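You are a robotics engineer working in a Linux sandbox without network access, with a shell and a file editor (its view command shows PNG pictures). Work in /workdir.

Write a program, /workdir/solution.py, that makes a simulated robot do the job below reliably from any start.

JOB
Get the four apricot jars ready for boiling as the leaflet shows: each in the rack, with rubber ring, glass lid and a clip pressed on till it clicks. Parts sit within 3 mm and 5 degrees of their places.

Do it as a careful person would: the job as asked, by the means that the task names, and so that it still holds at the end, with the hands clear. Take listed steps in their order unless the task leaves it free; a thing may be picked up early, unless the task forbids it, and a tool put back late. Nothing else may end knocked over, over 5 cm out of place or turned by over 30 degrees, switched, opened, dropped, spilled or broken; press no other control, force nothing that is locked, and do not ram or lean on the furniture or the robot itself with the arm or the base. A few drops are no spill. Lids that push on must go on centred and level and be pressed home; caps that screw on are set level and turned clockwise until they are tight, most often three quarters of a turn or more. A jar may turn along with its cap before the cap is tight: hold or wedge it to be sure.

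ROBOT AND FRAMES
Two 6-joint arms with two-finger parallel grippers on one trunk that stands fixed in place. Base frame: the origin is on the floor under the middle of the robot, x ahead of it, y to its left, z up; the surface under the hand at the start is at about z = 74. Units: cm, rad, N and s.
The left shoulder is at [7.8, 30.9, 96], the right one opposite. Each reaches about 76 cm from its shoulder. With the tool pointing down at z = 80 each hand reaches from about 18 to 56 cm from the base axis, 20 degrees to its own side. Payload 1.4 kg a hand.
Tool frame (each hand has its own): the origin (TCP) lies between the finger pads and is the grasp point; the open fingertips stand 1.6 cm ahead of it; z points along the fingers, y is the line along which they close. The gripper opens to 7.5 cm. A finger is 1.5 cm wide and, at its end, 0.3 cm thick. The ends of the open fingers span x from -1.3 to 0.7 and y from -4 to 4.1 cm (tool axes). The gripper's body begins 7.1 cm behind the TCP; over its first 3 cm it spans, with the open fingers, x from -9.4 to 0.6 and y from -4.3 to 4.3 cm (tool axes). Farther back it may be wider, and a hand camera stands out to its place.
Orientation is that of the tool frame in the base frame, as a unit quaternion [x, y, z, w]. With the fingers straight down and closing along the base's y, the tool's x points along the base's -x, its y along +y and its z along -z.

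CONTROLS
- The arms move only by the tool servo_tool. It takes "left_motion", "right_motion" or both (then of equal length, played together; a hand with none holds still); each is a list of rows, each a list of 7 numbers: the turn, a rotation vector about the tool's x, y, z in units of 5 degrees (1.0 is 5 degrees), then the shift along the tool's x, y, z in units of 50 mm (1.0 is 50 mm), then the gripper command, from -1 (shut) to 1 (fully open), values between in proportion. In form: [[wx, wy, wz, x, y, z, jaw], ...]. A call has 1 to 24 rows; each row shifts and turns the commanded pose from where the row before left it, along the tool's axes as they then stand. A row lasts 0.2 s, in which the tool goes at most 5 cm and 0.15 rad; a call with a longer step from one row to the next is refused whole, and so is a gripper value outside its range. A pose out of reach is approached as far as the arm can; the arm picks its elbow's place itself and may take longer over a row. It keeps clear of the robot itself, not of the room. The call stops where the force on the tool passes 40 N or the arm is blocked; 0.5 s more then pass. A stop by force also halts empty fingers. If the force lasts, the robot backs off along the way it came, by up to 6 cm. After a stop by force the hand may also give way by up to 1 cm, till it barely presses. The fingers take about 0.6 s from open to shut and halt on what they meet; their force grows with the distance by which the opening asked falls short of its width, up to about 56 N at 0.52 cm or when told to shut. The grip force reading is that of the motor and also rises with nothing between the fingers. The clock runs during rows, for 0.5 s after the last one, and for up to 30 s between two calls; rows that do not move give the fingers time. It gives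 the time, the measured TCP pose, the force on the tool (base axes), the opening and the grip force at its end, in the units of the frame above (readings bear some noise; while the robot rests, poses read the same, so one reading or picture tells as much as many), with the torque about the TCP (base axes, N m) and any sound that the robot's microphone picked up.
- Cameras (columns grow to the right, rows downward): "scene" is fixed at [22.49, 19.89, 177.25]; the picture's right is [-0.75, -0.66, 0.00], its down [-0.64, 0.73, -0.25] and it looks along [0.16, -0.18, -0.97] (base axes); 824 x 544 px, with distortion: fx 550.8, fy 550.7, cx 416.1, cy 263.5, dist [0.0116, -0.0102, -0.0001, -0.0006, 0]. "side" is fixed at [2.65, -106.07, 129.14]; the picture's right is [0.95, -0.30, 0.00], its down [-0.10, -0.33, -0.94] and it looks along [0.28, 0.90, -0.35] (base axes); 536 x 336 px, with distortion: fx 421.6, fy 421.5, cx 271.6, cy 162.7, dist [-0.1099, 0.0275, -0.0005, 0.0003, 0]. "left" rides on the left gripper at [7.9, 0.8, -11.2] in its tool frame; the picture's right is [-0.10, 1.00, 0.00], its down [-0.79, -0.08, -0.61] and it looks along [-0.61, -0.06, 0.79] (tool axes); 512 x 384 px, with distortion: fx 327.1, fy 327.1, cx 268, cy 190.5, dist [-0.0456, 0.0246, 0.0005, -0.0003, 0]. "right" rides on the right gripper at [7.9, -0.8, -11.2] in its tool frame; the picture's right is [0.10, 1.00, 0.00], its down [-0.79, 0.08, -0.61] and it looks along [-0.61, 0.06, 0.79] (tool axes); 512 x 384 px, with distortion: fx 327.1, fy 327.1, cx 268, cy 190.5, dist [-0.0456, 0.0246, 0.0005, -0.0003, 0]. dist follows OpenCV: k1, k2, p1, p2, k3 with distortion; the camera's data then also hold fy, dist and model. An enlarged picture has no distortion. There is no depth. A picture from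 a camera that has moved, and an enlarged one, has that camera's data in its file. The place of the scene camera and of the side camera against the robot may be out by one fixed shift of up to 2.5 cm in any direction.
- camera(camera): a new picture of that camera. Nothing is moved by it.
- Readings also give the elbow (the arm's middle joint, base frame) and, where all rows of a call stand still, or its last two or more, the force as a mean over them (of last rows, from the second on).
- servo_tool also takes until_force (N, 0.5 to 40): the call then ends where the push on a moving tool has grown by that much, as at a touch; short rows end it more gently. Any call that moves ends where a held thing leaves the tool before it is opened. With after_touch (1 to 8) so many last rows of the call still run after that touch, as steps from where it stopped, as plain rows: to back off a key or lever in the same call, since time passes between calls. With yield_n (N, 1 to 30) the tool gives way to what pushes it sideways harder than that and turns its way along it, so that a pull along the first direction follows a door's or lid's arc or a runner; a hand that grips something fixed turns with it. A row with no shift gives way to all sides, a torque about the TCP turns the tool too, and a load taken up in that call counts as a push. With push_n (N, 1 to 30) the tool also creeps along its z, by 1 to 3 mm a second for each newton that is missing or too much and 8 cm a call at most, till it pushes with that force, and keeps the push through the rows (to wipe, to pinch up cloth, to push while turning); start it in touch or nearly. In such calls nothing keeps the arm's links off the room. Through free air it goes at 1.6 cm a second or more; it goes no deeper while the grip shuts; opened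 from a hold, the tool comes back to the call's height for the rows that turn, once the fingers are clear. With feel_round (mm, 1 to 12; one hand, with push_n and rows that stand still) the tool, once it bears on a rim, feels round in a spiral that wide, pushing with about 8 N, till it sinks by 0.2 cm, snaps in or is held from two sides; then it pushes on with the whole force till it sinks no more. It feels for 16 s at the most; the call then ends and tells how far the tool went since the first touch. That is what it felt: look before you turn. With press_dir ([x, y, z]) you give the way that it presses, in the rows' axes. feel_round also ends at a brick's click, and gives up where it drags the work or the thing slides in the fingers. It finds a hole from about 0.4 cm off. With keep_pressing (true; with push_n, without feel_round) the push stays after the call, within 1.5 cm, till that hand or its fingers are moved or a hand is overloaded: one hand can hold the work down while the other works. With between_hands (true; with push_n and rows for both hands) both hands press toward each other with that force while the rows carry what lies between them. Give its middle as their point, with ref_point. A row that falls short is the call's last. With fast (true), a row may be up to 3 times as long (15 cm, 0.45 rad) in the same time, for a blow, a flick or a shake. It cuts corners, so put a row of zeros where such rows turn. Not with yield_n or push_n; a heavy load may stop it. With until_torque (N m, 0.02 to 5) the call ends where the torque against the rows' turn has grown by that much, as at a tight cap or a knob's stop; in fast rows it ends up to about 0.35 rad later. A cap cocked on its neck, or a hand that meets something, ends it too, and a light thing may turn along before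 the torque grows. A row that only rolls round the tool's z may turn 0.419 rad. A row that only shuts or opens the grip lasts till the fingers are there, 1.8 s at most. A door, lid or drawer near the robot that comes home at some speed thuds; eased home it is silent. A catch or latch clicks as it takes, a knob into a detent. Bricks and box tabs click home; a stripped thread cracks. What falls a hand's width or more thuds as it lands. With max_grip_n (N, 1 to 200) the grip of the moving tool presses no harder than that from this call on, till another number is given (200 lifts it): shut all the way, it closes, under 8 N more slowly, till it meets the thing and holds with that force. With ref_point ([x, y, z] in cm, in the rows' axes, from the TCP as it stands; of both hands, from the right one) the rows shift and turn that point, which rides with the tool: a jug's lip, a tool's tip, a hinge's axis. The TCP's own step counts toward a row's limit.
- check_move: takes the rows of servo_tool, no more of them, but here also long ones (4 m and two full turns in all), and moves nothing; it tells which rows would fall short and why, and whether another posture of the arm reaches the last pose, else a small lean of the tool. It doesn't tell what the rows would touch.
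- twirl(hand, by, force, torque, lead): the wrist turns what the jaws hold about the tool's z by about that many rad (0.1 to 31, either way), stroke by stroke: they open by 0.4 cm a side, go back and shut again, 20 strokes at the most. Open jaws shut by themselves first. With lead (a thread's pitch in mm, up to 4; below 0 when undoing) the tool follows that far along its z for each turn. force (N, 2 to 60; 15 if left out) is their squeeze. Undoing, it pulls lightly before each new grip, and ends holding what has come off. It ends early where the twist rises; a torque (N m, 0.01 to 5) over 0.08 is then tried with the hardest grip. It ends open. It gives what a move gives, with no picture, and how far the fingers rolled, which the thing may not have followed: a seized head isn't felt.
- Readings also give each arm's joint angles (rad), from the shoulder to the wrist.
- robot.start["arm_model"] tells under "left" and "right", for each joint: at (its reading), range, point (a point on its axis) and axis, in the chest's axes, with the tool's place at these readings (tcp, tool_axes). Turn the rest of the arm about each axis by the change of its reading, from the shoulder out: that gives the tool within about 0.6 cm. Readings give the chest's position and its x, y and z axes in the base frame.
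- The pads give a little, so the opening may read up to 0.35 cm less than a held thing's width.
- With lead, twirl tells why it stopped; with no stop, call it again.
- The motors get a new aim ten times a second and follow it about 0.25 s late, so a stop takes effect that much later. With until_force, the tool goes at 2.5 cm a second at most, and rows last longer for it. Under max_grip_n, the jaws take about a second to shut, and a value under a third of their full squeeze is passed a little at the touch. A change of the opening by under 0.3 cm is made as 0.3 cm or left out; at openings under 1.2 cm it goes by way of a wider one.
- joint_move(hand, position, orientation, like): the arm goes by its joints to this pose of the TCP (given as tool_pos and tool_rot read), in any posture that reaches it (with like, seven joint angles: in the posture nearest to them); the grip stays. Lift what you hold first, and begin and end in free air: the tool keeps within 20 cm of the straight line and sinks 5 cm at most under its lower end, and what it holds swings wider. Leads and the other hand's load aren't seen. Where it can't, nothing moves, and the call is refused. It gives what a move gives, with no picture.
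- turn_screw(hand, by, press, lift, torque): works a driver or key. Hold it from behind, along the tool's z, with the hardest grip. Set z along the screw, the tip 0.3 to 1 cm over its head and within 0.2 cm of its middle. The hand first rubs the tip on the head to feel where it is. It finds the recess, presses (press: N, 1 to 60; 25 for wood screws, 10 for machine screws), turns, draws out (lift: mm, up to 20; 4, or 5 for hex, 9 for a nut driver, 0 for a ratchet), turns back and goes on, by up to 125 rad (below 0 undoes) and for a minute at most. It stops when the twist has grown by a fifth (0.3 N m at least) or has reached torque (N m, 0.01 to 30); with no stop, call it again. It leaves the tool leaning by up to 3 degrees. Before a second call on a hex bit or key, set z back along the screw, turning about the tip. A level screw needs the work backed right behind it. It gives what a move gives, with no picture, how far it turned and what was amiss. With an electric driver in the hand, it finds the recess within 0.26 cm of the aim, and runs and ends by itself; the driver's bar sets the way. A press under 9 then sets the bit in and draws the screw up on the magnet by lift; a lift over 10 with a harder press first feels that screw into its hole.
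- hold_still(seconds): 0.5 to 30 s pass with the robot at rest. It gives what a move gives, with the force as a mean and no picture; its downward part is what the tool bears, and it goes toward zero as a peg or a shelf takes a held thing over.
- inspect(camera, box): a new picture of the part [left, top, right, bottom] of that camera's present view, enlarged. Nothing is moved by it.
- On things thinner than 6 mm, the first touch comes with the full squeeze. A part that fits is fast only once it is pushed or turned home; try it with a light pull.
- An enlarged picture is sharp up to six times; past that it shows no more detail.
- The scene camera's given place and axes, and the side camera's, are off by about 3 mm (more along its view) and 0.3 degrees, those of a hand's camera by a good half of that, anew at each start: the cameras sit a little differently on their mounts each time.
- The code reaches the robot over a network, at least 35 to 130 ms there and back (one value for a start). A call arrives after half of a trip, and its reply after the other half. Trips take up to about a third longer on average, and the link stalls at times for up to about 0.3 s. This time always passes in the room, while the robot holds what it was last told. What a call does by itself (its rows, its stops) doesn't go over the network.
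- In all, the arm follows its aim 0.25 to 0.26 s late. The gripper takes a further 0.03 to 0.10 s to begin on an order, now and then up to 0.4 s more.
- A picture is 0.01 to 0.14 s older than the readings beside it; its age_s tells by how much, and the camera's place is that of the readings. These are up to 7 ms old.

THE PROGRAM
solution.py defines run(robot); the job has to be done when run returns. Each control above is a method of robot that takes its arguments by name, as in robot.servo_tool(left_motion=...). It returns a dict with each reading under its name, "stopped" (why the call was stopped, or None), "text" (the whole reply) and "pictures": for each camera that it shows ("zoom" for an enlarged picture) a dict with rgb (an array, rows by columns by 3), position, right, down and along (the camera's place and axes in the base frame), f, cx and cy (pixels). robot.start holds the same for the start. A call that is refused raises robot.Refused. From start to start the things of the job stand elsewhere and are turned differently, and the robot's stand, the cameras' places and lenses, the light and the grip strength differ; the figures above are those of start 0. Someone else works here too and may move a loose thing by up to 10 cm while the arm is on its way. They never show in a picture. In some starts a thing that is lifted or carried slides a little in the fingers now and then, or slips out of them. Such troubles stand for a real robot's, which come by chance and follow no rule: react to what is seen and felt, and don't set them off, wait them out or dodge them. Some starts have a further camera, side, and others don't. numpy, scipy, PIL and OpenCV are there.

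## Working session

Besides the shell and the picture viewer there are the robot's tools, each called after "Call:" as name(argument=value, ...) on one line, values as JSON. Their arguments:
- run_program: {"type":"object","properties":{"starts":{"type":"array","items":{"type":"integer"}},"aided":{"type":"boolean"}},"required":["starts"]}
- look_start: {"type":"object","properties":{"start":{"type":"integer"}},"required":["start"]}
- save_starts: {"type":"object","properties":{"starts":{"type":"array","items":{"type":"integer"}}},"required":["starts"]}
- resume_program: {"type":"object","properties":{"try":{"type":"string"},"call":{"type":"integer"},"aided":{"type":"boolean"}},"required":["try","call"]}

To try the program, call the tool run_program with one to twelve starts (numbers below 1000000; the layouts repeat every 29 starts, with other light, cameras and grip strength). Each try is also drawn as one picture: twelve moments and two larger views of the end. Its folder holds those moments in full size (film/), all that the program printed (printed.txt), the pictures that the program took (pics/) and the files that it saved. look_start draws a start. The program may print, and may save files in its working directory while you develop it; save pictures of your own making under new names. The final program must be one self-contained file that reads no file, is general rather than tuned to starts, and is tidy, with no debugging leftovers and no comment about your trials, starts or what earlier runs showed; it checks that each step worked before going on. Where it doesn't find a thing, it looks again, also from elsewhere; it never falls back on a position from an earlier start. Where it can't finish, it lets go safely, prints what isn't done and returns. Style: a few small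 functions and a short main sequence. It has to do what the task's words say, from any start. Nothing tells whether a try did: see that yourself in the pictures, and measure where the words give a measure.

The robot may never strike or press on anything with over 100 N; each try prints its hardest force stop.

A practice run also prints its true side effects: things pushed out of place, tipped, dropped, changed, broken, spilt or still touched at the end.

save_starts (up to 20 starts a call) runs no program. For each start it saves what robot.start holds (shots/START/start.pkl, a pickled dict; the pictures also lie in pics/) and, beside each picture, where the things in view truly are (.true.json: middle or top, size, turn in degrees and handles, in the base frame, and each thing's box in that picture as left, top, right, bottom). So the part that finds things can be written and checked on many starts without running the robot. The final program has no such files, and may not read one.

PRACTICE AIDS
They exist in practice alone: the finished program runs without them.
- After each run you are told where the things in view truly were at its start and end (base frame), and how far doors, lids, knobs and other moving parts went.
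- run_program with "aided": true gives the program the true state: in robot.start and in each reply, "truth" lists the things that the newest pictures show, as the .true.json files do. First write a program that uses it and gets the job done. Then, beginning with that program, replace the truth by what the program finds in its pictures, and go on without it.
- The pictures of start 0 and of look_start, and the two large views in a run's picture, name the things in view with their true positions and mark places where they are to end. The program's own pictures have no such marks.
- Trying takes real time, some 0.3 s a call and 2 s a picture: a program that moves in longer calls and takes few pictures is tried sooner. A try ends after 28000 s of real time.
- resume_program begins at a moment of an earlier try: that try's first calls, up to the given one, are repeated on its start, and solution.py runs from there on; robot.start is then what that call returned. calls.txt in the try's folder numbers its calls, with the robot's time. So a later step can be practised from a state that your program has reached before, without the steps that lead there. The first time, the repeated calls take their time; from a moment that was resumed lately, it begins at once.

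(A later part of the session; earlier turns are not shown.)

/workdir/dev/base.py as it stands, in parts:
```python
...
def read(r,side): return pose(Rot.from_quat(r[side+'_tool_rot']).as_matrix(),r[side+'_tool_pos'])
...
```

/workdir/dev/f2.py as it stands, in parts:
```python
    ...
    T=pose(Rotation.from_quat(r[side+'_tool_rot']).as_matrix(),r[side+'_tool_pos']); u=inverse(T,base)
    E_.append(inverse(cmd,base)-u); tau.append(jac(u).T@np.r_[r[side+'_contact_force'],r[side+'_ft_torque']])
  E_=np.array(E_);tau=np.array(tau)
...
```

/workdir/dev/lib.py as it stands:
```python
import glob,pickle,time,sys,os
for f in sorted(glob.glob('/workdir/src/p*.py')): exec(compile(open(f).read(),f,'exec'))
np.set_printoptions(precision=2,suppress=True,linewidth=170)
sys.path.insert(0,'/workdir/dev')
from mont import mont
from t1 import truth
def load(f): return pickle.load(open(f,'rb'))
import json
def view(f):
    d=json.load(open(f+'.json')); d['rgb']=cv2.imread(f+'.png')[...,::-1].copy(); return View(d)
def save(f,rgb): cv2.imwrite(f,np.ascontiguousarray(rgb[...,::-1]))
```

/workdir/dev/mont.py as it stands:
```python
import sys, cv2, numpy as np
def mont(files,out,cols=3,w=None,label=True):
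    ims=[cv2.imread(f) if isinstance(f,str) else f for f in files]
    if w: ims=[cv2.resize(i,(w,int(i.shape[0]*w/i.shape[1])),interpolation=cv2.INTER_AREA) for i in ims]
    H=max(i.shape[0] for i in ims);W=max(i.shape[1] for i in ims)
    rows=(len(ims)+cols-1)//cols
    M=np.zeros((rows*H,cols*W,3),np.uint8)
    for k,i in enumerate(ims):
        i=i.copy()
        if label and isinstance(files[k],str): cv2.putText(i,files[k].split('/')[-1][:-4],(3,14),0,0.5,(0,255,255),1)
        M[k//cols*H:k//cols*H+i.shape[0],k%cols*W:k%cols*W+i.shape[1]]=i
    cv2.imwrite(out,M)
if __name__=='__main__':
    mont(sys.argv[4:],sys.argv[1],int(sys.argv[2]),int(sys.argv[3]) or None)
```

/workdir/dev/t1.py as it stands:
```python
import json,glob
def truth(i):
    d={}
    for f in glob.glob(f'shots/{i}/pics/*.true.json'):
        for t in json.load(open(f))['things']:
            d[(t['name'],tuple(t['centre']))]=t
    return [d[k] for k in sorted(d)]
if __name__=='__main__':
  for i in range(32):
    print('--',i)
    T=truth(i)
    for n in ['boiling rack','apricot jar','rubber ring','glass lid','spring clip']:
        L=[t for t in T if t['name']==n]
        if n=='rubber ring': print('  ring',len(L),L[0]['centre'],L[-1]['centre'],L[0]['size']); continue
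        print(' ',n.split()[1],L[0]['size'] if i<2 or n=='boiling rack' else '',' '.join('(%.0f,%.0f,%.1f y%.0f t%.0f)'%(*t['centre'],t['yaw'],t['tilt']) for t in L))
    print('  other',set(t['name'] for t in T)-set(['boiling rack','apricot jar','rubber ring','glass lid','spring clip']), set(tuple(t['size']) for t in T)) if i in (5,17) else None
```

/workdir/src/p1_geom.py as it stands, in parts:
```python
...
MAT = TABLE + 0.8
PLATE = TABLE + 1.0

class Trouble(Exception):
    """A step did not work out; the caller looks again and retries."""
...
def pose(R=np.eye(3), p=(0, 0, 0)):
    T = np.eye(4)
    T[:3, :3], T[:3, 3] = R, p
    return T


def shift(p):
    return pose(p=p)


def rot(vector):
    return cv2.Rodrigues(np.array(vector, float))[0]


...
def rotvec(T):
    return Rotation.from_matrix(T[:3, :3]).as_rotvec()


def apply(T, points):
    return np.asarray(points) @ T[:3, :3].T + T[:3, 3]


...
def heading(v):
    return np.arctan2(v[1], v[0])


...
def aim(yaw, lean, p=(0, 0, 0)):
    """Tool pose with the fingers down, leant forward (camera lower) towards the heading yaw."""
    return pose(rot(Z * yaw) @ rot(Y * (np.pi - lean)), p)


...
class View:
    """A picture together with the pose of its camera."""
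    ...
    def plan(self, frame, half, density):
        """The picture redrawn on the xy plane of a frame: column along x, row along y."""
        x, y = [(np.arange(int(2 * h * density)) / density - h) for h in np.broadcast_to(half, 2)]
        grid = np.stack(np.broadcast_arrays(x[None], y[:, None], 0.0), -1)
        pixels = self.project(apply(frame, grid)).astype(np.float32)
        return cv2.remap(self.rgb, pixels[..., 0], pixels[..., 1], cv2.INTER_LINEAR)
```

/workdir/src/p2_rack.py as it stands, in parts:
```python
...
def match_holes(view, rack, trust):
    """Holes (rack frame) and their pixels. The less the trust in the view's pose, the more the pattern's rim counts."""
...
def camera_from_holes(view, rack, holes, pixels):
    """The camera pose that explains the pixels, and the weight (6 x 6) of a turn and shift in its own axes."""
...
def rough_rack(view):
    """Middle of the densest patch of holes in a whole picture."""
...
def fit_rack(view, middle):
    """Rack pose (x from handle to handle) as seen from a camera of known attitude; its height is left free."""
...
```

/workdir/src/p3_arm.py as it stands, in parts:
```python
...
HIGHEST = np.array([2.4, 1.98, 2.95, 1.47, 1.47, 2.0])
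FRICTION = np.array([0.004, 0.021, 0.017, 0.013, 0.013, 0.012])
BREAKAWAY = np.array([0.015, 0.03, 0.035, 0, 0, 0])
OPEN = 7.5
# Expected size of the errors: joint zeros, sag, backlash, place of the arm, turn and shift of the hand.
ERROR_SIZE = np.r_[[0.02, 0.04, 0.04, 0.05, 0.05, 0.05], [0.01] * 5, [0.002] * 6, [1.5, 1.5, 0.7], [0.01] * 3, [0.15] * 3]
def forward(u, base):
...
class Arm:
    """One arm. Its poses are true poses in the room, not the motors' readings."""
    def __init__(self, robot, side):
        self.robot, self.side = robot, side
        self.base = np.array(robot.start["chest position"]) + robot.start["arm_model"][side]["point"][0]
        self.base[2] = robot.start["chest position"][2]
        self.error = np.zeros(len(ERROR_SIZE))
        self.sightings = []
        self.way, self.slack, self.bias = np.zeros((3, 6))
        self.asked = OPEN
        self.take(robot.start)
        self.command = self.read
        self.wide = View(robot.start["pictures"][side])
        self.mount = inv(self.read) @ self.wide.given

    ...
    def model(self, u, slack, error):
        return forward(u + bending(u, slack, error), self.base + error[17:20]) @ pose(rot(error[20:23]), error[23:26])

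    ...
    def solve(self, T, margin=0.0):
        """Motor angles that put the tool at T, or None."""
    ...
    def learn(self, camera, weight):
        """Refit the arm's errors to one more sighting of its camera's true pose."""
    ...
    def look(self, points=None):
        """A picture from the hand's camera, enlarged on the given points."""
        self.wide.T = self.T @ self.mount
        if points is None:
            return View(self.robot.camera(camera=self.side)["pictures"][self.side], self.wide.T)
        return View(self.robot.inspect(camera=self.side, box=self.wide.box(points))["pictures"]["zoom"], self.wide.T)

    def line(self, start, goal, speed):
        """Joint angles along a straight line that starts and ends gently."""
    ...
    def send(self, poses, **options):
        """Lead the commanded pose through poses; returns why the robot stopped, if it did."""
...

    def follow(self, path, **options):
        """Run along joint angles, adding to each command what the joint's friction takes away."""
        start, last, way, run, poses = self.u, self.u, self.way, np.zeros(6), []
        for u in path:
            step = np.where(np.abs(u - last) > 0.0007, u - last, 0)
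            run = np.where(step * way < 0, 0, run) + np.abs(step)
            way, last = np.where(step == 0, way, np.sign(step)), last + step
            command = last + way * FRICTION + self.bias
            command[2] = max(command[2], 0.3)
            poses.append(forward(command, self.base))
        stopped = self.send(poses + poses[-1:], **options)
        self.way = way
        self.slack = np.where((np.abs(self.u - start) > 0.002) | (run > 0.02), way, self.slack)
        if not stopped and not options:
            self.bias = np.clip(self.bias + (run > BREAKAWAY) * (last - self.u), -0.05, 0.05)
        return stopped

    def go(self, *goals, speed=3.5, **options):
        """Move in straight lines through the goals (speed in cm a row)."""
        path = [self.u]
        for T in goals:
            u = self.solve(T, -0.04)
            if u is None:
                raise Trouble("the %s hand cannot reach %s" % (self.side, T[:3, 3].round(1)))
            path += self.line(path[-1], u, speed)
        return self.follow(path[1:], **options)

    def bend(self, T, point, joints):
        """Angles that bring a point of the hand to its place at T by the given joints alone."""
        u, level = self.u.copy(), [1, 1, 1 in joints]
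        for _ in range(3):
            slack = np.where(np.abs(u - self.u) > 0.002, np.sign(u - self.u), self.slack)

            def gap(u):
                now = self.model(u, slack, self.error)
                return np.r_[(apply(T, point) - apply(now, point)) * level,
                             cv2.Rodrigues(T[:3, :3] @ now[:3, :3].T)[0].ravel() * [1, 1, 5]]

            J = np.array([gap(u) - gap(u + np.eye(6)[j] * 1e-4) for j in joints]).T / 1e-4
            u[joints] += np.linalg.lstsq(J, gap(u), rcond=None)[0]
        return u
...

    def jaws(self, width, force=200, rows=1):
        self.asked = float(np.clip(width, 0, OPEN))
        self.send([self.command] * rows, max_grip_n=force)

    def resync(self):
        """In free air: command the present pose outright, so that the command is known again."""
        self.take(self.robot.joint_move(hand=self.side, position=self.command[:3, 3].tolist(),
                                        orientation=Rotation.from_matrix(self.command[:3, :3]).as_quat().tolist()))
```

View /workdir/tmp/a.png

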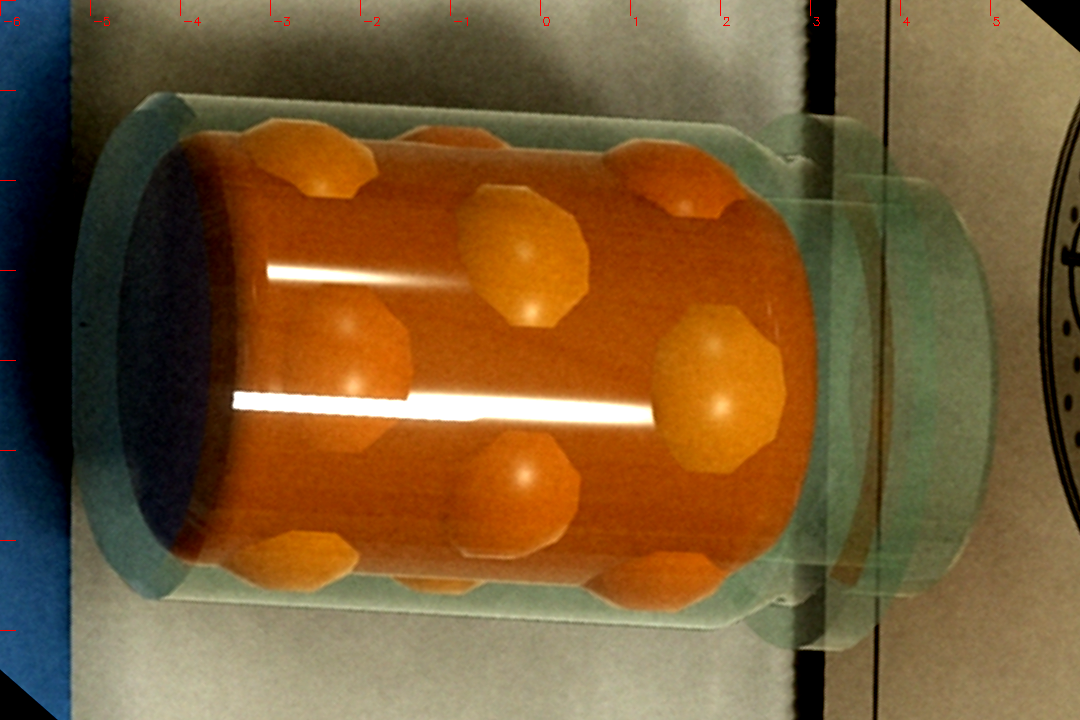

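```bash
cd /workdir; python - <<'E'
s=open('src/p3_arm.py').read()
i=s.index('    def follow(self'); j=s.index('    def jaws(self')
new='''    def follow(self, path, **options):
        """Run along joint angles, adding to each command what the joint's friction takes away."""
        start, last, way, run, poses = self.u, self.u, self.way, np.zeros(6), []
        for u in path:
            step = np.where(np.abs(u - last) > 0.0007, u - last, 0)
            run = np.where(step * way < 0, 0, run) + np.abs(step)
            way, last = np.where(step == 0, way, np.sign(step)), last + step
            command = last + (self.lead[1] * (1 + way) + self.lead[-1] * (1 - way)) / 2
            command[2] = max(command[2], 0.3)
            poses.append(forward(command, self.base))
        stopped = self.send(poses + poses[-1:], **options)
        self.slack = np.where((np.abs(self.u - start) > 0.002) | (run > 0.02), way, self.slack)
        self.way = way * [1, 0, 0, 1, 1, 1]
        if not stopped and not options:
            for side in (1, -1):
                lesson = (way == side) * (run > BREAKAWAY) * 0.7 * np.clip(last - self.u, -0.02, 0.02)
                self.lead[side] = np.clip(self.lead[side] + lesson, side * FRICTION - 0.03, side * FRICTION + 0.03)
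        return stopped

    def path(self, goals, speed=3.5):
        """Joint angles along straight lines through the goals (speed in cm a row)."""
        path = [self.u]
        for T in goals:
            u = self.solve(T, -0.04)
            if u is None:
                raise Trouble("the %s hand cannot reach %s" % (self.side, T[:3, 3].round(1)))
            path += self.line(path[-1], u, speed)
        return path[1:]

    def go(self, *goals, speed=3.5, **options):
        return self.follow(self.path(goals, speed), **options)

    def bend(self, start, T, point, joints):
        """Angles that bring a point of the hand to its place at T by the given joints alone."""
        u, level = start.copy(), [1, 1, 1 in joints]
        for _ in range(3):
            slack = np.where(np.abs(u - start) > 0.002, np.sign(u - start), self.slack)

            def gap(u):
                now = self.model(u, slack, self.error)
                return np.r_[(apply(T, point) - apply(now, point)) * level,
                             cv2.Rodrigues(T[:3, :3] @ now[:3, :3].T)[0].ravel() * [1, 1, 5]]

            J = np.array([gap(u) - gap(u + np.eye(6)[j] * 1e-4) for j in joints]).T / 1e-4
            u[joints] += np.linalg.lstsq(J, gap(u), rcond=None)[0]
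        return u

    def above(self, T, point, height):
        """The pose from which a stroke of that height ends at T."""
        u = self.solve(T, -0.04)
        if u is None:
            raise Trouble("the %s hand cannot reach %s" % (self.side, T[:3, 3].round(1)))
        return self.model(self.bend(u, shift(Z * height) @ T, point, STROKE), self.slack, self.error)

    def stroke(self, T, point=(0, 0, 0), speed=1.0, **options):
        """A short, exact way up or down. The elbow sticks and slips in small moves, so it stays put."""
        goal = self.bend(self.u, T, point, STROKE)
        count = int(norm(self.miss(T, point)) / speed) + 1
        return self.follow([self.u + (goal - self.u) * (k + 1) / count for k in range(count)], **options)

    def trim(self, T, point=(0, 0, 0), within=0.07, tries=4):
        """Take out what is left of the level miss with the wrist alone."""
        for _ in range(tries):
            if norm(self.miss(T, point)[:2]) < within and abs(rotvec(T @ inv(self.T))[2]) < 1.0 * DEG:
                break
            self.follow([self.bend(self.u, T, point, STROKE[1:])])

    def miss(self, T, point=(0, 0, 0)):
        return apply(T, point) - apply(self.T, point)

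'''
s=s[:i]+new+s[j:]
s=s.replace("self.way, self.slack, self.bias = np.zeros((3, 6))","self.way, self.slack, self.lead = np.zeros(6), np.zeros(6), {1: FRICTION, -1: -FRICTION}")
s=s.replace("FRICTION = np.array([0.004, 0.021, 0.017, 0.013, 0.013, 0.012])","FRICTION = np.array([0.005, 0.026, 0.019, 0.016, 0.014, 0.012])")
s=s.replace("OPEN = 7.5\n","STROKE = [1, 3, 4, 5]\nOPEN = 7.5\n")
open('src/p3_arm.py','w').write(s)
E
cat > dev/exp.py <<'E'
from lib import *
class W: pass
w=W()
def log(*a):
    with open('log.txt','a') as f: print(*a,file=f)
class Count:
    def __init__(s,r,n=0): s.r=r; s.n=n; s.start=r.start; s.Refused=r.Refused
    def __getattr__(s,k):
        f=getattr(s.r,k)
        def g(**kw):
            out=f(**kw); s.n+=1; s.last=out
            t=out.get('text','')
            for word in ('click','thud','crack'):
                if word in t: log('   SOUND',s.n,[l for l in t.split('\n') if word in l])
            if out.get('stopped'): log('   STOP',s.n,out['stopped'])
            return out
        return g
def checkpoint(name):
    r=w.robot
    for a in w.arms.values(): a.robot=None
    w.robot=None; pickle.dump((w.__dict__,r.n),open(name+'.pkl','wb')); w.robot=r
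    for a in w.arms.values(): a.robot=r
    log('CHECKPOINT',name,r.n)
def restore(robot,f):
    d,n=pickle.load(open(f,'rb')); w.__dict__.update(d); w.robot=Count(robot,n)
    for a in w.arms.values(): a.robot=w.robot
CUBE=np.array(list(itertools.product((-1,1),repeat=3)))
def park(a):
    g=1 if a.side=='left' else -1; a.go(aim(g*0.9,0.4,[26,58*g,98]))
def tr(name=None,near=None,cam='scene'):
    T=w.robot.camera(camera=cam)['truth']
    T=[dict(t,p=np.array(t['centre'])+w.off) for t in T if name is None or name in t['name']]
    if near is not None: return min(T,key=lambda t:norm(t['p']-near))
    return T
def show(t): return '%s p%s yaw %s tilt %s z %s'%(t['name'],t['p'],t['yaw'],t['tilt'],t['foot_top_z'])
def snap(tag,p,r=5,cam='side'):
    if cam in w.arms: v=w.arms[cam].look(p+CUBE*r)
    else:
        if cam not in w.fixed: return
        v=View(w.robot.inspect(camera=cam,box=w.fixed[cam].box(p+CUBE*r))['pictures']['zoom'])
    save('s%03d_%s_%s.png'%(w.robot.n,tag,cam),v.rgb); return v
def setup(robot,sides=('left','right')):
    w.robot=robot=Count(robot); w.arms={s:Arm(robot,s) for s in ('left','right')}
    for a in w.arms.values(): a.resync(); park(a)
    r=robot.camera(camera='scene'); wide=View(r['pictures']['scene']); m=rough_rack(wide)
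    v=View(robot.inspect(camera='scene',box=wide.box(m+CUBE*[12,12,1]))['pictures']['zoom'])
    rack=fit_rack(v,m); dz=PLATE-rack[2,3]; rack[2,3]=PLATE; w.rack=rack; wide.T=shift(Z*dz)@wide.T
    t=[t for t in r['truth'] if 'rack' in t['name']][0]; w.off=np.r_[rack[:2,3]-t['centre'][:2],0]
    w.fixed={'scene':wide}
    if 'side' in robot.start['pictures']: w.fixed['side']=View(robot.start['pictures']['side'])
    log('rack',rack[:3,3],heading(rack[:3,0])/DEG,t['yaw'],w.off)
    for s in sides:
        a=w.arms[s]; h=heading(rack[:3,3]-a.base)
        for k,(dy,lean,dist,z) in enumerate([(0,0.1,2,96),(0.9,0.3,8,91),(-0.9,0.3,8,91),(0,0.6,14,90),(0,0.1,12,90),(0,0.4,4,90)]):
            T=aim(h+dy,lean,rack[:3,3]*[1,1,0]+rot(Z*(h+dy))@[-dist,0,z])
            if a.solve(T) is None: log('skip',s,k); continue
            a.go(T); v=a.look(); mt=match_holes(v,rack,0.2 if not a.sightings else 3)
            if mt is None: log(s,k,'none'); continue
            C,Wt=camera_from_holes(v,rack,*mt); log(s,k,len(mt[0]),(C@inv(a.mount))[:3,3]-a.T[:3,3],rotvec(inv(a.T)@C@inv(a.mount))/DEG); a.learn(C,Wt)
        park(a)
def rep(a,tag,T,pt=(0,0,0)): log('  %-8s'%tag,'miss',a.miss(T,pt),rotvec(T@inv(a.T))/DEG,'F',a.reply[a.side+'_contact_force'],'w',a.width,a.reply[a.side+'_grasp_force'])
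def hover(a,T,pt,h,high=96):
    H=a.above(T,pt,h); U=a.above(T,pt,h+3)
    up=[shift(Z*max(0,high-P[2,3]))@P for P in (a.T,U) if P[2,3]<high-1]
    a.go(*up,U); a.stroke(H,pt); a.trim(H,pt); rep(a,'hover',H,pt)
E
cat > solution.py <<'E'
import sys; sys.path.insert(0,'/workdir/dev')
from exp import *
def run(robot):
    setup(robot); checkpoint('cal')
    a=w.arms['left']; jars=sorted(tr('jar'),key=lambda t:t['p'][0]); j=jars[1]; log(show(j))
    foot=j['p']-Z*4.2; hold=min(apply(w.rack,HOLDERS),key=lambda p:p[0]+p[1])
    T=aim(0,0.2,foot+Z*6.6); hover(a,T,(0,0,0),4); snap('jarhover',foot+Z*7,5,'left')
    a.stroke(T); a.trim(T); rep(a,'atjar',T); a.jaws(0,20); rep(a,'gripped',T); snap('jargrip',foot+Z*7,5,'left')
    G=inv(a.T)@pose(p=foot); a.go(shift(Z*12)@a.T); t=tr('jar',foot+Z*16); log(show(t),'expect',apply(a.T@G,Z*4.2))
    pt=G[:3,3]; T=pose(rot(Z*heading(hold-a.base)),hold)@inv(G); hover(a,T,pt,4); t=tr('jar',hold+Z*8); log(show(t),'expect',apply(a.T@G,Z*4.2))
    snap('jarover',hold+Z*6,7); snap('jarover',hold+Z*6,6,'left')
    a.stroke(shift(-Z*0.2)@T,pt); rep(a,'jarin',T,pt); log(show(tr('jar',hold+Z*4)),hold)
    a.jaws(7.5); a.stroke(shift(Z*4)@a.T); a.go(shift(Z*6)@a.T); t=tr('jar',hold+Z*4); log(show(t)); w.top=t['p']+Z*4.2; checkpoint('jar')
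    r=sorted(tr('ring'),key=lambda t:t['p'][0])[1]; log(show(r))
    T=aim(0.3,0.2,r['p']+Z*1.2); hover(a,T,Z*1.2,3); snap('ringhover',r['p'],4,'left'); a.stroke(T,Z*1.2); a.trim(T,Z*1.2); rep(a,'atring',T); checkpoint('ring')
    for wd in (6.2,5.8,5.5,5.2):
        a.jaws(wd,rows=2); rep(a,'w%.1f'%wd,T); snap('ringgrip',r['p'],4,'left')
    G=inv(a.T)@pose(p=r['p']); a.stroke(shift(Z*3)@a.T,Z*1.2); snap('ringup',apply(a.T@G,[0,0,0]),4,'left'); log(show(tr('ring',r['p']+Z*3)),apply(a.T@G,[0,0,0]))
    pt=G[:3,3]; T=pose(rot(Z*(heading(w.top-a.base)-0.3)),w.top-Z*0.6)@inv(G); hover(a,T,pt,2)
    snap('ringover',w.top,4); snap('ringover',w.top,4,'left'); log(show(tr('ring',w.top)),apply(a.T@G,[0,0,0]))
    a.stroke(T,pt,0.5); rep(a,'ringon',T,pt); snap('ringon',w.top,4); snap('ringon',w.top,4,'left'); log(show(tr('ring',w.top)))
    a.jaws(7.5); a.stroke(shift(Z*3)@a.T); snap('ringfree',w.top,4); snap('ringfree',w.top,4,'left'); log(show(tr('ring',w.top)),show(tr('jar',w.top))); park(a); checkpoint('ringed')
E
```

```text
(no output)
```

Call:
run_program(starts=[6], aided=true)

```text
start 6: the program ran to its end; ended at 128 s after 95 calls; force stops 0; side effects: none; picture: runs/009_start6/film.png
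truly, at the start (base frame, cm): boiling rack middle [45.5, 13.8, 76.4], turned -84.0 degrees; apricot jar middle [27.4, 35.7, 79.0], turned -94.0 degrees; rubber ring middle [28.1, 45.5, 75.9], turned -94.0 degrees; glass lid middle [26.9, -3.3, 75.4], turned 149.0 degrees; apricot jar middle [35.2, 35.2, 79.0], turned -94.0 degrees; rubber ring middle [35.9, 45.0, 75.9], turned -94.0 degrees; glass lid middle [36.6, -5.5, 75.4], turned -90.0 degrees; apricot jar middle [43.0, 34.6, 79.0], turned -94.0 degrees; rubber ring middle [43.6, 44.4, 75.9], turned -94.0 degrees; glass lid middle [46.1, -5.8, 75.4], turned 164.0 degrees; apricot jar middle [60.6, 45.5, 78.2], turned 91.0 degrees; rubber ring middle [51.4, 43.9, 75.9], turned -94.0 degrees; glass lid middle [61.2, -11.4, 74.6], turned -12.0 degrees; spring clip middle [26.3, -15.3, 75.6], turned 44.0 degrees; spring clip middle [37.2, -21.8, 75.5], turned -16.0 degrees; spring clip middle [36.3, -13.7, 75.6], turned -142.0 degrees
truly, at the end (base frame, cm): boiling rack middle [45.5, 13.8, 76.4], turned -84.0 degrees; apricot jar middle [27.4, 35.7, 79.0], turned -94.0 degrees; rubber ring middle [28.2, 45.3, 75.9], turned -96.0 degrees; glass lid middle [26.9, -3.3, 75.4], turned 149.0 degrees; apricot jar middle [41.0, 8.4, 79.1], turned -130.0 degrees; rubber ring middle [35.9, 45.0, 75.9], turned -94.0 degrees; glass lid middle [36.6, -5.5, 75.4], turned -90.0 degrees; apricot jar middle [43.0, 34.6, 79.0], turned -94.0 degrees; rubber ring middle [43.6, 44.4, 75.9], turned -94.0 degrees; glass lid middle [46.1, -5.8, 75.4], turned 164.0 degrees; apricot jar middle [60.6, 45.5, 78.2], turned 91.0 degrees; rubber ring middle [51.4, 43.9, 75.9], turned -94.0 degrees; glass lid middle [61.2, -11.4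, 74.6], turned -12.0 degrees; spring clip middle [26.3, -15.3, 75.6], turned 44.0 degrees; spring clip middle [37.2, -21.8, 75.5], turned -16.0 degrees; spring clip middle [36.3, -13.7, 75.6], turned -142.0 degrees
```

```bash
cd /workdir; d=$(ls -d runs/*_start6 | tail -1); cat $d/log.txt; python dev/mont.py tmp/m.png 5 330 $d/s*.png; tail -1 $d/calls.txt
```

```text
rack [44.99 13.43 75.  ] 96.02925032491746 -84.0 [-0.51 -0.37  0.  ]
left 0 79 [-0.79 -0.91  0.13] [ 0.99 -4.53 -5.41]
left 1 104 [-0.01 -0.07  0.05] [ 0.25  0.24 -0.  ]
left 2 101 [-0.18 -0.23  0.05] [ 0.08 -0.02  0.44]
left 3 87 [-0.09 -0.01  0.08] [0.1  0.12 0.11]
left 4 107 [-0.06 -0.    0.05] [-0.04  0.   -0.02]
left 5 78 [-0.03  0.01  0.02] [-0.11 -0.02  0.1 ]
skip right 0
skip right 1
skip right 2
right 3 71 [-0.62 -0.51  0.05] [-0.34 -0.68 -0.7 ]
right 4 96 [-0.11  0.33 -0.22] [-0.51 -0.07  0.13]
right 5 71 [-0.09  0.04 -0.01] [-0.19 -0.01  0.14]
CHECKPOINT cal 29
apricot jar p[34.69 34.83 79.  ] yaw -94.0 tilt 0 z [74.8, 83.2]
  hover    miss [ 0.05 -0.03 -0.01] [-0.32 -0.2   0.17] F [-0.7, 0.3, -0.4] w 7.5 0.1
  atjar    miss [-0.03  0.05  0.09] [-0.14 -0.45 -0.06] F [-1.0, -0.1, 0.0] w 7.5 0.1
  gripped  miss [0.08 0.03 0.08] [-0.2  -0.68  0.28] F [-1.4, 1.1, 0.0] w 5.67 16.5
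apricot jar p[34.49 34.63 90.2 ] yaw -94.0 tilt 1 z [85.9, 94.5] expect [34.43 34.83 90.26]
  hover    miss [-0.03  0.02  0.16] [-0.19  0.29  0.03] F [-1.1, 1.3, -2.7] w 5.64 16.3
apricot jar p[40.39  8.13 82.9 ] yaw -130.0 tilt 3 z [78.5, 87.3] expect [40.42  7.98 83.04]
  jarin    miss [-0.13  0.07 -0.04] [-0.09  0.5   0.32] F [-2.2, 0.7, 1.5] w 5.64 15.9
apricot jar p[40.49  8.03 79.2 ] yaw -130.0 tilt 1 z [74.9, 83.4] [40.54  7.93 75.  ]
apricot jar p[40.49  8.03 79.1 ] yaw -130.0 tilt 0 z [74.9, 83.3]
CHECKPOINT jar 54
rubber ring p[27.59 45.13 75.9 ] yaw -94.0 tilt 0 z [75.8, 76.1]
  hover    miss [ 0.01 -0.02 -0.1 ] [-0.02 -0.66 -0.08] F [0.2, -0.3, -0.2] w 7.5 0.0
  atring   miss [0.03 0.   0.01] [ 0.18 -0.85 -0.02] F [0.5, 0.1, 0.0] w 7.5 0.0
CHECKPOINT ring 65
  w6.2     miss [-0.    0.04  0.  ] [ 0.06 -0.86  0.08] F [0.4, -0.5, -0.5] w 6.2 0.1
  w5.8     miss [0.02 0.01 0.  ] [ 0.06 -0.86  0.08] F [0.5, 0.1, -0.1] w 5.8 0.0
  w5.5     miss [ 0.06  0.02 -0.  ] [ 0.18 -0.96  0.09] F [-0.2, -0.3, -0.6] w 5.7 21.8
  w5.2     miss [ 0.04  0.04 -0.01] [ 0.06 -0.98  0.18] F [0.1, -0.2, -0.3] w 5.7 42.7
   STOP 74 stopped in row 4 (left hand): the held thing left the tool; the commanded pose is now the measured one
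rubber ring p[27.69 44.93 75.9 ] yaw -96.0 tilt 0 z [75.8, 76.1] [27.95 45.31 78.53]
  hover    miss [-0.05  0.   -0.48] [ 0.73 -0.21 -0.07] F [-0.8, 0.1, -0.5] w 5.2 0.0
spring clip p[ 35.79 -14.07  75.6 ] yaw -142.0 tilt 90 z [74.8, 76.4] [40.54  8.03 85.18]
  ringon   miss [-0.17  0.17 -0.24] [ 0.92 -0.18  0.04] F [-1.0, 0.3, 1.1] w 5.2 0.1
spring clip p[ 35.79 -14.07  75.6 ] yaw -142.0 tilt 90 z [74.8, 76.4]
spring clip p[ 35.79 -14.07  75.6 ] yaw -142.0 tilt 90 z [74.8, 76.4] apricot jar p[40.49  8.03 79.1 ] yaw -130.0 tilt 0 z [74.9, 83.3]
CHECKPOINT ringed 95
95 128.0 s servo_tool
```

View /workdir/tmp/m.png

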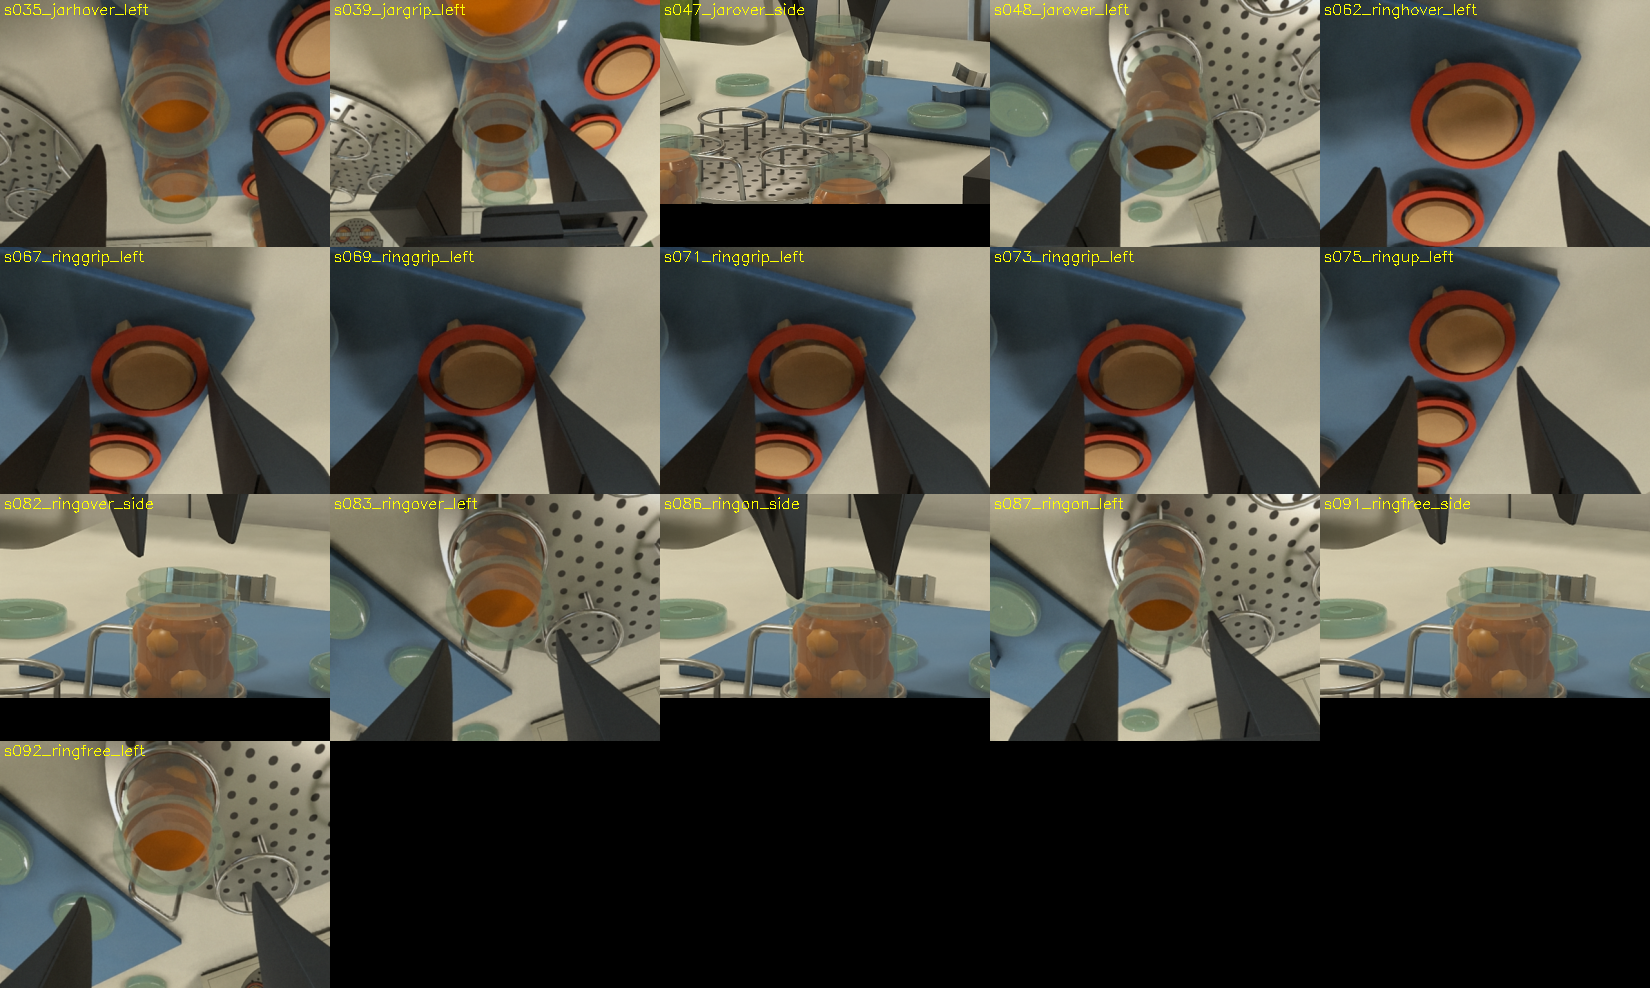

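```bash
cd /workdir; d=$(ls -d runs/*_start6 | tail -1); python dev/mont.py tmp/m.png 2 800 $d/s062* $d/s073* $d/s075* $d/s086*
```

```text
(no output)
```

View /workdir/tmp/m.png

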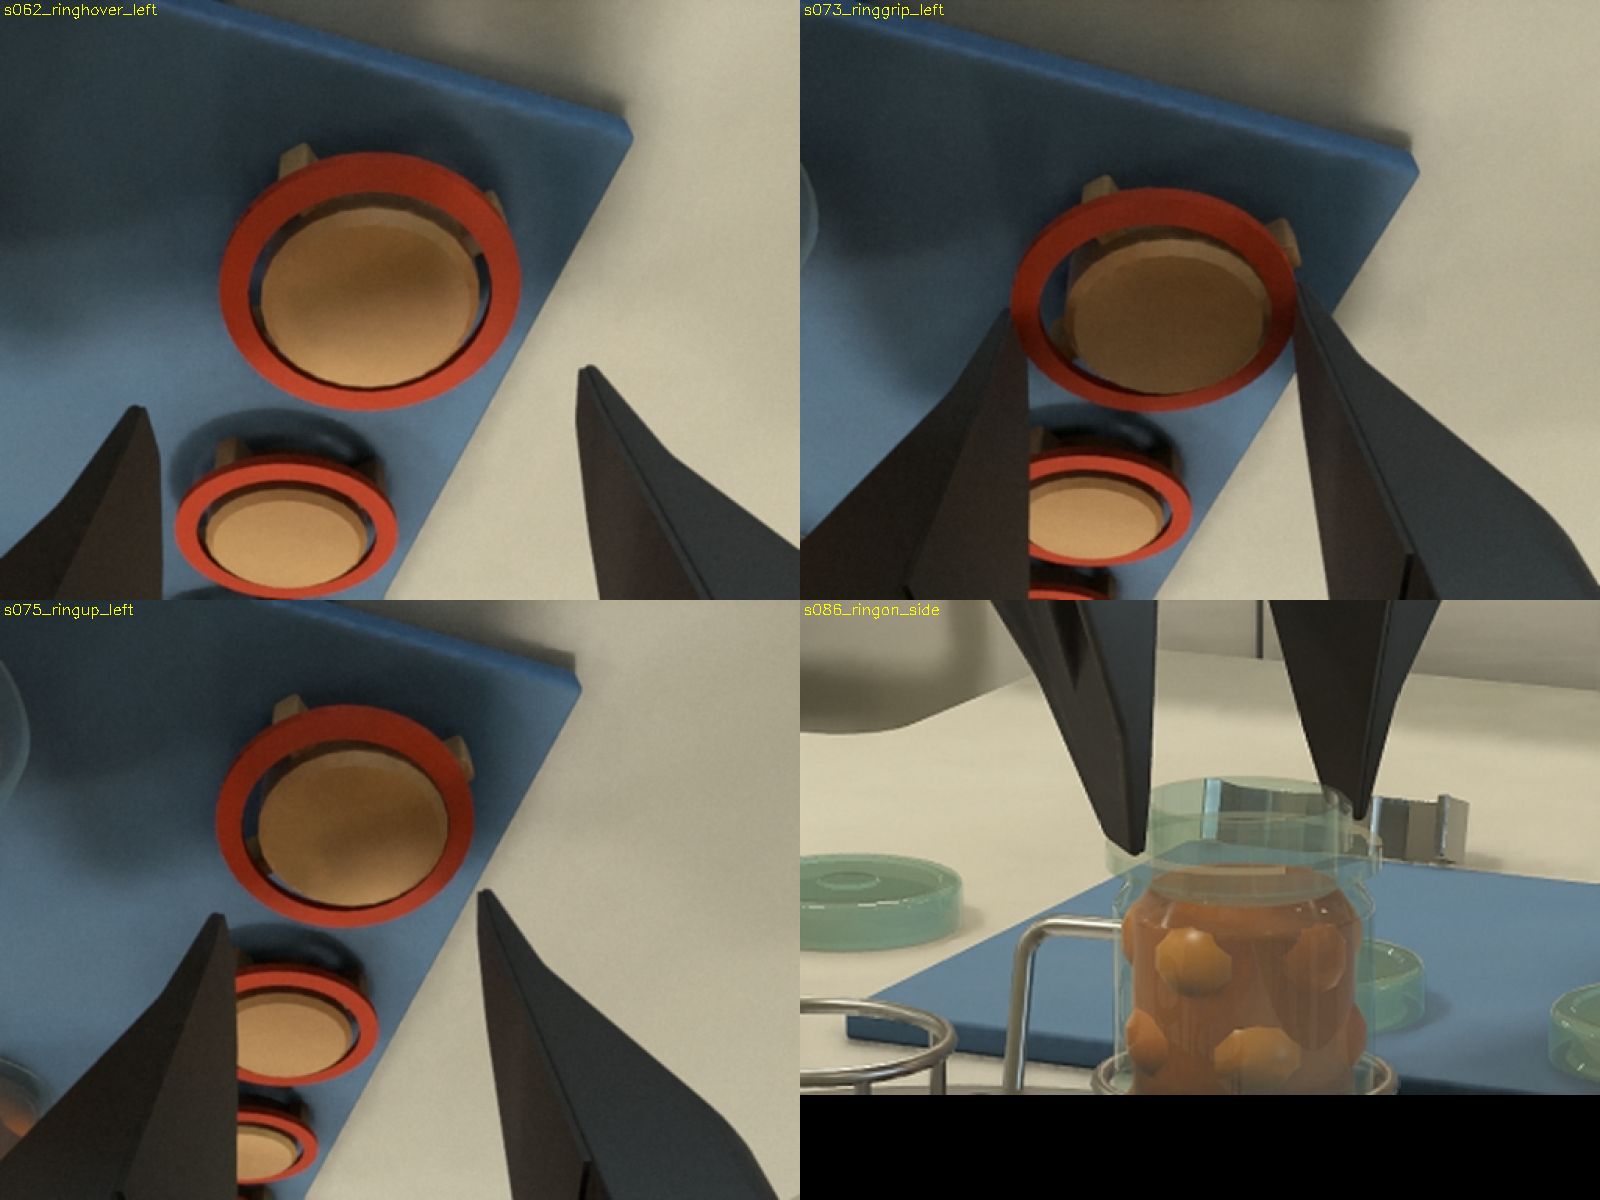

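```bash
cd /workdir; ls runs/009_start6/pics | tr '\n' ' ' | cut -c1-900; python - <<'E'
import sys; sys.path.insert(0,'dev')
from lib import *
out=[]
for i in (6,1,9):
  st=load(f'shots/{i}/start.pkl')
  class R: start=st
  for s in ('left',):
    a=Arm(R,s); v=View(st['pictures'][s],a.mount); print(a.mount[:3,3],a.width)
    for g in (1,-1):
        fr=pose(np.array([X,Z,-Y]).T,[-1,g*3.75,-1])
        im=v.plan(fr,[4,4],50); im=np.clip(im.astype(float)*2.5,0,255).astype(np.uint8)
        for k in range(-5,4): cv2.line(im,((k+5)*50,0),((k+5)*50,400),(255,0,0) if k==0 else (90,90,0),1); cv2.line(im,(0,(k+5)*50),(400,(k+5)*50),(255,0,0) if k==0 else (90,90,0),1)
        out.append(im[...,::-1].copy())
mont(out,'tmp/m.png',3)
E
```

```text
000_left.json 000_left.png 000_right.json 000_right.png 000_scene.json 000_scene.png 000_side.json 000_side.png 006_scene.json 006_scene.png 007_zoom.json 007_zoom.png 009_left.json 009_left.png 012_left.json 012_left.png 016_left.json 016_left.png 018_left.json 018_left.png 021_left.json 021_left.png 023_left.json 023_left.png 029_right.json 029_right.png 031_right.json 031_right.png 034_right.json 034_right.png 038_scene.json 038_scene.png 044_zoom.json 044_zoom.png 049_zoom.json 049_zoom.png 051_scene.json 051_scene.png 057_scene.json 057_scene.png 058_zoom.json 058_zoom.png 059_zoom.json 059_zoom.png 061_scene.json 061_scene.png 065_scene.json 065_scene.png 066_scene.json 066_scene.png 075_zoom.json 075_zoom.png 080_zoom.json 080_zoom.png 083_zoom.json 083_zoom.png 085_zoom.json 085_zoom.png 087_zoom.json 087_zoom.png 089_zoom.json 089_zoom.png 090_scene.json 090_scene.png 097_zoom.j
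[  7.91   0.77 -11.2 ] 7.5
[  7.89   0.74 -11.22] 7.49
[  7.92   0.76 -11.24] 7.52
```

View /workdir/tmp/m.png

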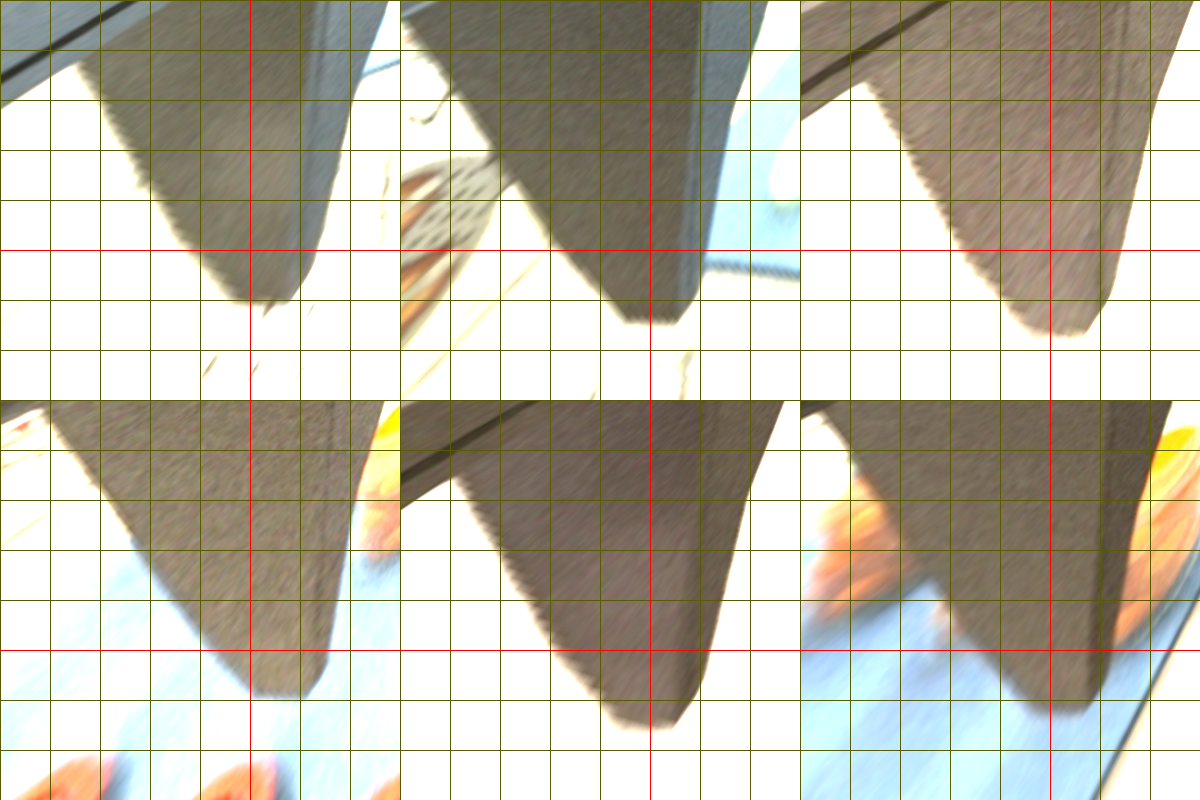

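```bash
cd /workdir; sed -i 's/PLATE = TABLE + 1.0/PLATE = TABLE + 0.9/' src/p1_geom.py; sed -i "s/if name is None or name in t\['name'\]/if name is None or name==t['name'].split()[-1]/" dev/exp.py
cat > solution.py <<'E'
import sys; sys.path.insert(0,'/workdir/dev')
from exp import *
def carry(a,kind,thing,jar,depth,force,seat,off,lean=0.2):
    p=thing['p']; pt=np.array([0.1,0,depth]); T=aim(heading(p-a.base)*0.5,lean,p)@shift(-pt)
    hover(a,T,pt,3); a.stroke(T,pt); a.trim(T,pt); a.jaws(0,force); rep(a,'grip',T,pt); snap(kind+'grip',p,4,'left')
    a.stroke(shift(Z*3)@a.T,pt); G=inv(a.T)@pose(p=tr(kind,p+Z*3,'left')['p']); log('  in hand',G[:3,3],a.width)
    if a.width<5: a.jaws(7.5); return
    top=jar['p']+Z*4.2; pt=G[:3,3]; T=pose(rot(Z*heading(top-a.base)*0.5),top+Z*seat)@inv(G); T=aim(heading(top-a.base)*0.5,lean,top+Z*seat)@shift(-pt)
    hover(a,T,pt,2.2); t=tr(kind,top+Z*2,'left'); log('  over',t['p']-top,t['tilt'],'expect',apply(a.T,pt)-top)
    pt=apply(inv(a.T),t['p']); T=pose(T[:3,:3],top+Z*seat+off)@shift(-pt); a.trim(T,pt)
    a.stroke(T,pt,0.5); rep(a,'on',T,pt); t=tr(kind,top,'left'); log('  held',t['p']-top,t['tilt']); snap(kind+'on',top,4)
    a.jaws(6.6); a.stroke(shift(Z*3)@a.T); a.jaws(7.5); snap(kind+'free',top,4); snap(kind+'free',top,4,'left')
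    t=tr(kind,top,'left'); log('RESULT',kind,off,t['p']-top,t['tilt'],t['foot_top_z'],tr('jar',top,'left')['p']-jar['p'])
def run(robot):
    restore(robot,'/workdir/runs/009_start6/cal.pkl'); a=w.arms['left']
    S=lambda k: sorted(tr(k),key=lambda t:t['p'][0])
    jars,rings,lids=S('jar'),S('ring'),S('lid')
    for k,off in enumerate([0,0.15,0.3]): carry(a,'ring',rings[k],jars[k],0.8,12,-0.5,Y*off)
    for k,off in enumerate([0,0.2,0.35]): carry(a,'lid',lids[k],jars[k],1.2,15,-0.1,Y*off,0.3)
    park(a)
E
```

```text
(no output)
```

Call:
resume_program(try="009_start6", call=29, aided=true)

```text
start 6: the program crashed; ended at 161 s after 81 calls; force stops 0; side effects: none; picture: runs/010_start6/film.png
truly, at the start (base frame, cm): boiling rack middle [45.5, 13.8, 76.4], turned -84.0 degrees; apricot jar middle [27.4, 35.7, 79.0], turned -94.0 degrees; rubber ring middle [28.1, 45.5, 75.9], turned -94.0 degrees; glass lid middle [26.9, -3.3, 75.4], turned 149.0 degrees; apricot jar middle [35.2, 35.2, 79.0], turned -94.0 degrees; rubber ring middle [35.9, 45.0, 75.9], turned -94.0 degrees; glass lid middle [36.6, -5.5, 75.4], turned -90.0 degrees; apricot jar middle [43.0, 34.6, 79.0], turned -94.0 degrees; rubber ring middle [43.6, 44.4, 75.9], turned -94.0 degrees; glass lid middle [46.1, -5.8, 75.4], turned 164.0 degrees; apricot jar middle [60.6, 45.5, 78.2], turned 91.0 degrees; rubber ring middle [51.4, 43.9, 75.9], turned -94.0 degrees; glass lid middle [61.2, -11.4, 74.6], turned -12.0 degrees; spring clip middle [26.3, -15.3, 75.6], turned 44.0 degrees; spring clip middle [37.2, -21.8, 75.5], turned -16.0 degrees; spring clip middle [36.3, -13.7, 75.6], turned -142.0 degrees
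truly, at the end (base frame, cm): boiling rack middle [45.5, 13.8, 76.4], turned -84.0 degrees; apricot jar middle [27.4, 35.7, 79.0], turned -94.0 degrees; rubber ring middle [28.2, 45.3, 75.9], turned -95.0 degrees; glass lid middle [26.9, -3.3, 75.4], turned 149.0 degrees; apricot jar middle [35.2, 35.1, 79.0], turned -94.0 degrees; rubber ring middle [35.8, 44.7, 75.9], turned -93.0 degrees; glass lid middle [35.2, 35.2, 83.1], turned -57.0 degrees; apricot jar middle [43.0, 34.6, 79.0], turned -94.0 degrees; rubber ring middle [43.6, 44.2, 75.9], turned -92.0 degrees; glass lid middle [46.1, -5.8, 75.4], turned 164.0 degrees; apricot jar middle [60.6, 45.5, 78.2], turned 91.0 degrees; rubber ring middle [51.4, 43.9, 75.9], turned -94.0 degrees; glass lid middle [61.2, -11.4, 74.6], turned -12.0 degrees; spring clip middle [26.3, -15.3, 75.6], turned 44.0 degrees; spring clip middle [37.2, -21.8, 75.5], turned -16.0 degrees; spring clip middle [36.3, -13.7, 75.6], turned -142.0 degrees
Traceback (most recent call last):
  File "solution.py", line 19, in run
    for k,off in enumerate([0,0.2,0.35]): carry(a,'lid',lids[k],jars[k],1.2,15,-0.1,Y*off,0.3)
                                          ~~~~~^^^^^^^^^^^^^^^^^^^^^^^^^^^^^^^^^^^^^^^^^^^^^^^
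  File "solution.py", line 5, in carry
    hover(a,T,pt,3); a.stroke(T,pt); a.trim(T,pt); a.jaws(0,force); rep(a,'grip',T,pt); snap(kind+'grip',p,4,'left')
    ~~~~~^^^^^^^^^^
  File "/workdir/dev/exp.py", line 65, in hover
    a.go(*up,U); a.stroke(H,pt); a.trim(H,pt); rep(a,'hover',H,pt)
    ~~~~^^^^^^^
  File "/workdir/src/p3_arm.py", line 181, in go
    return self.follow(self.path(goals, speed), **options)
                       ~~~~~~~~~^^^^^^^^^^^^^^
  File "/workdir/src/p3_arm.py", line 176, in path
    raise Trouble("the %s hand cannot reach %s" % (self.side, T[:3, 3].round(1)))
lib.Trouble: the left hand cannot reach [45.3 -6.1 96. ]
```

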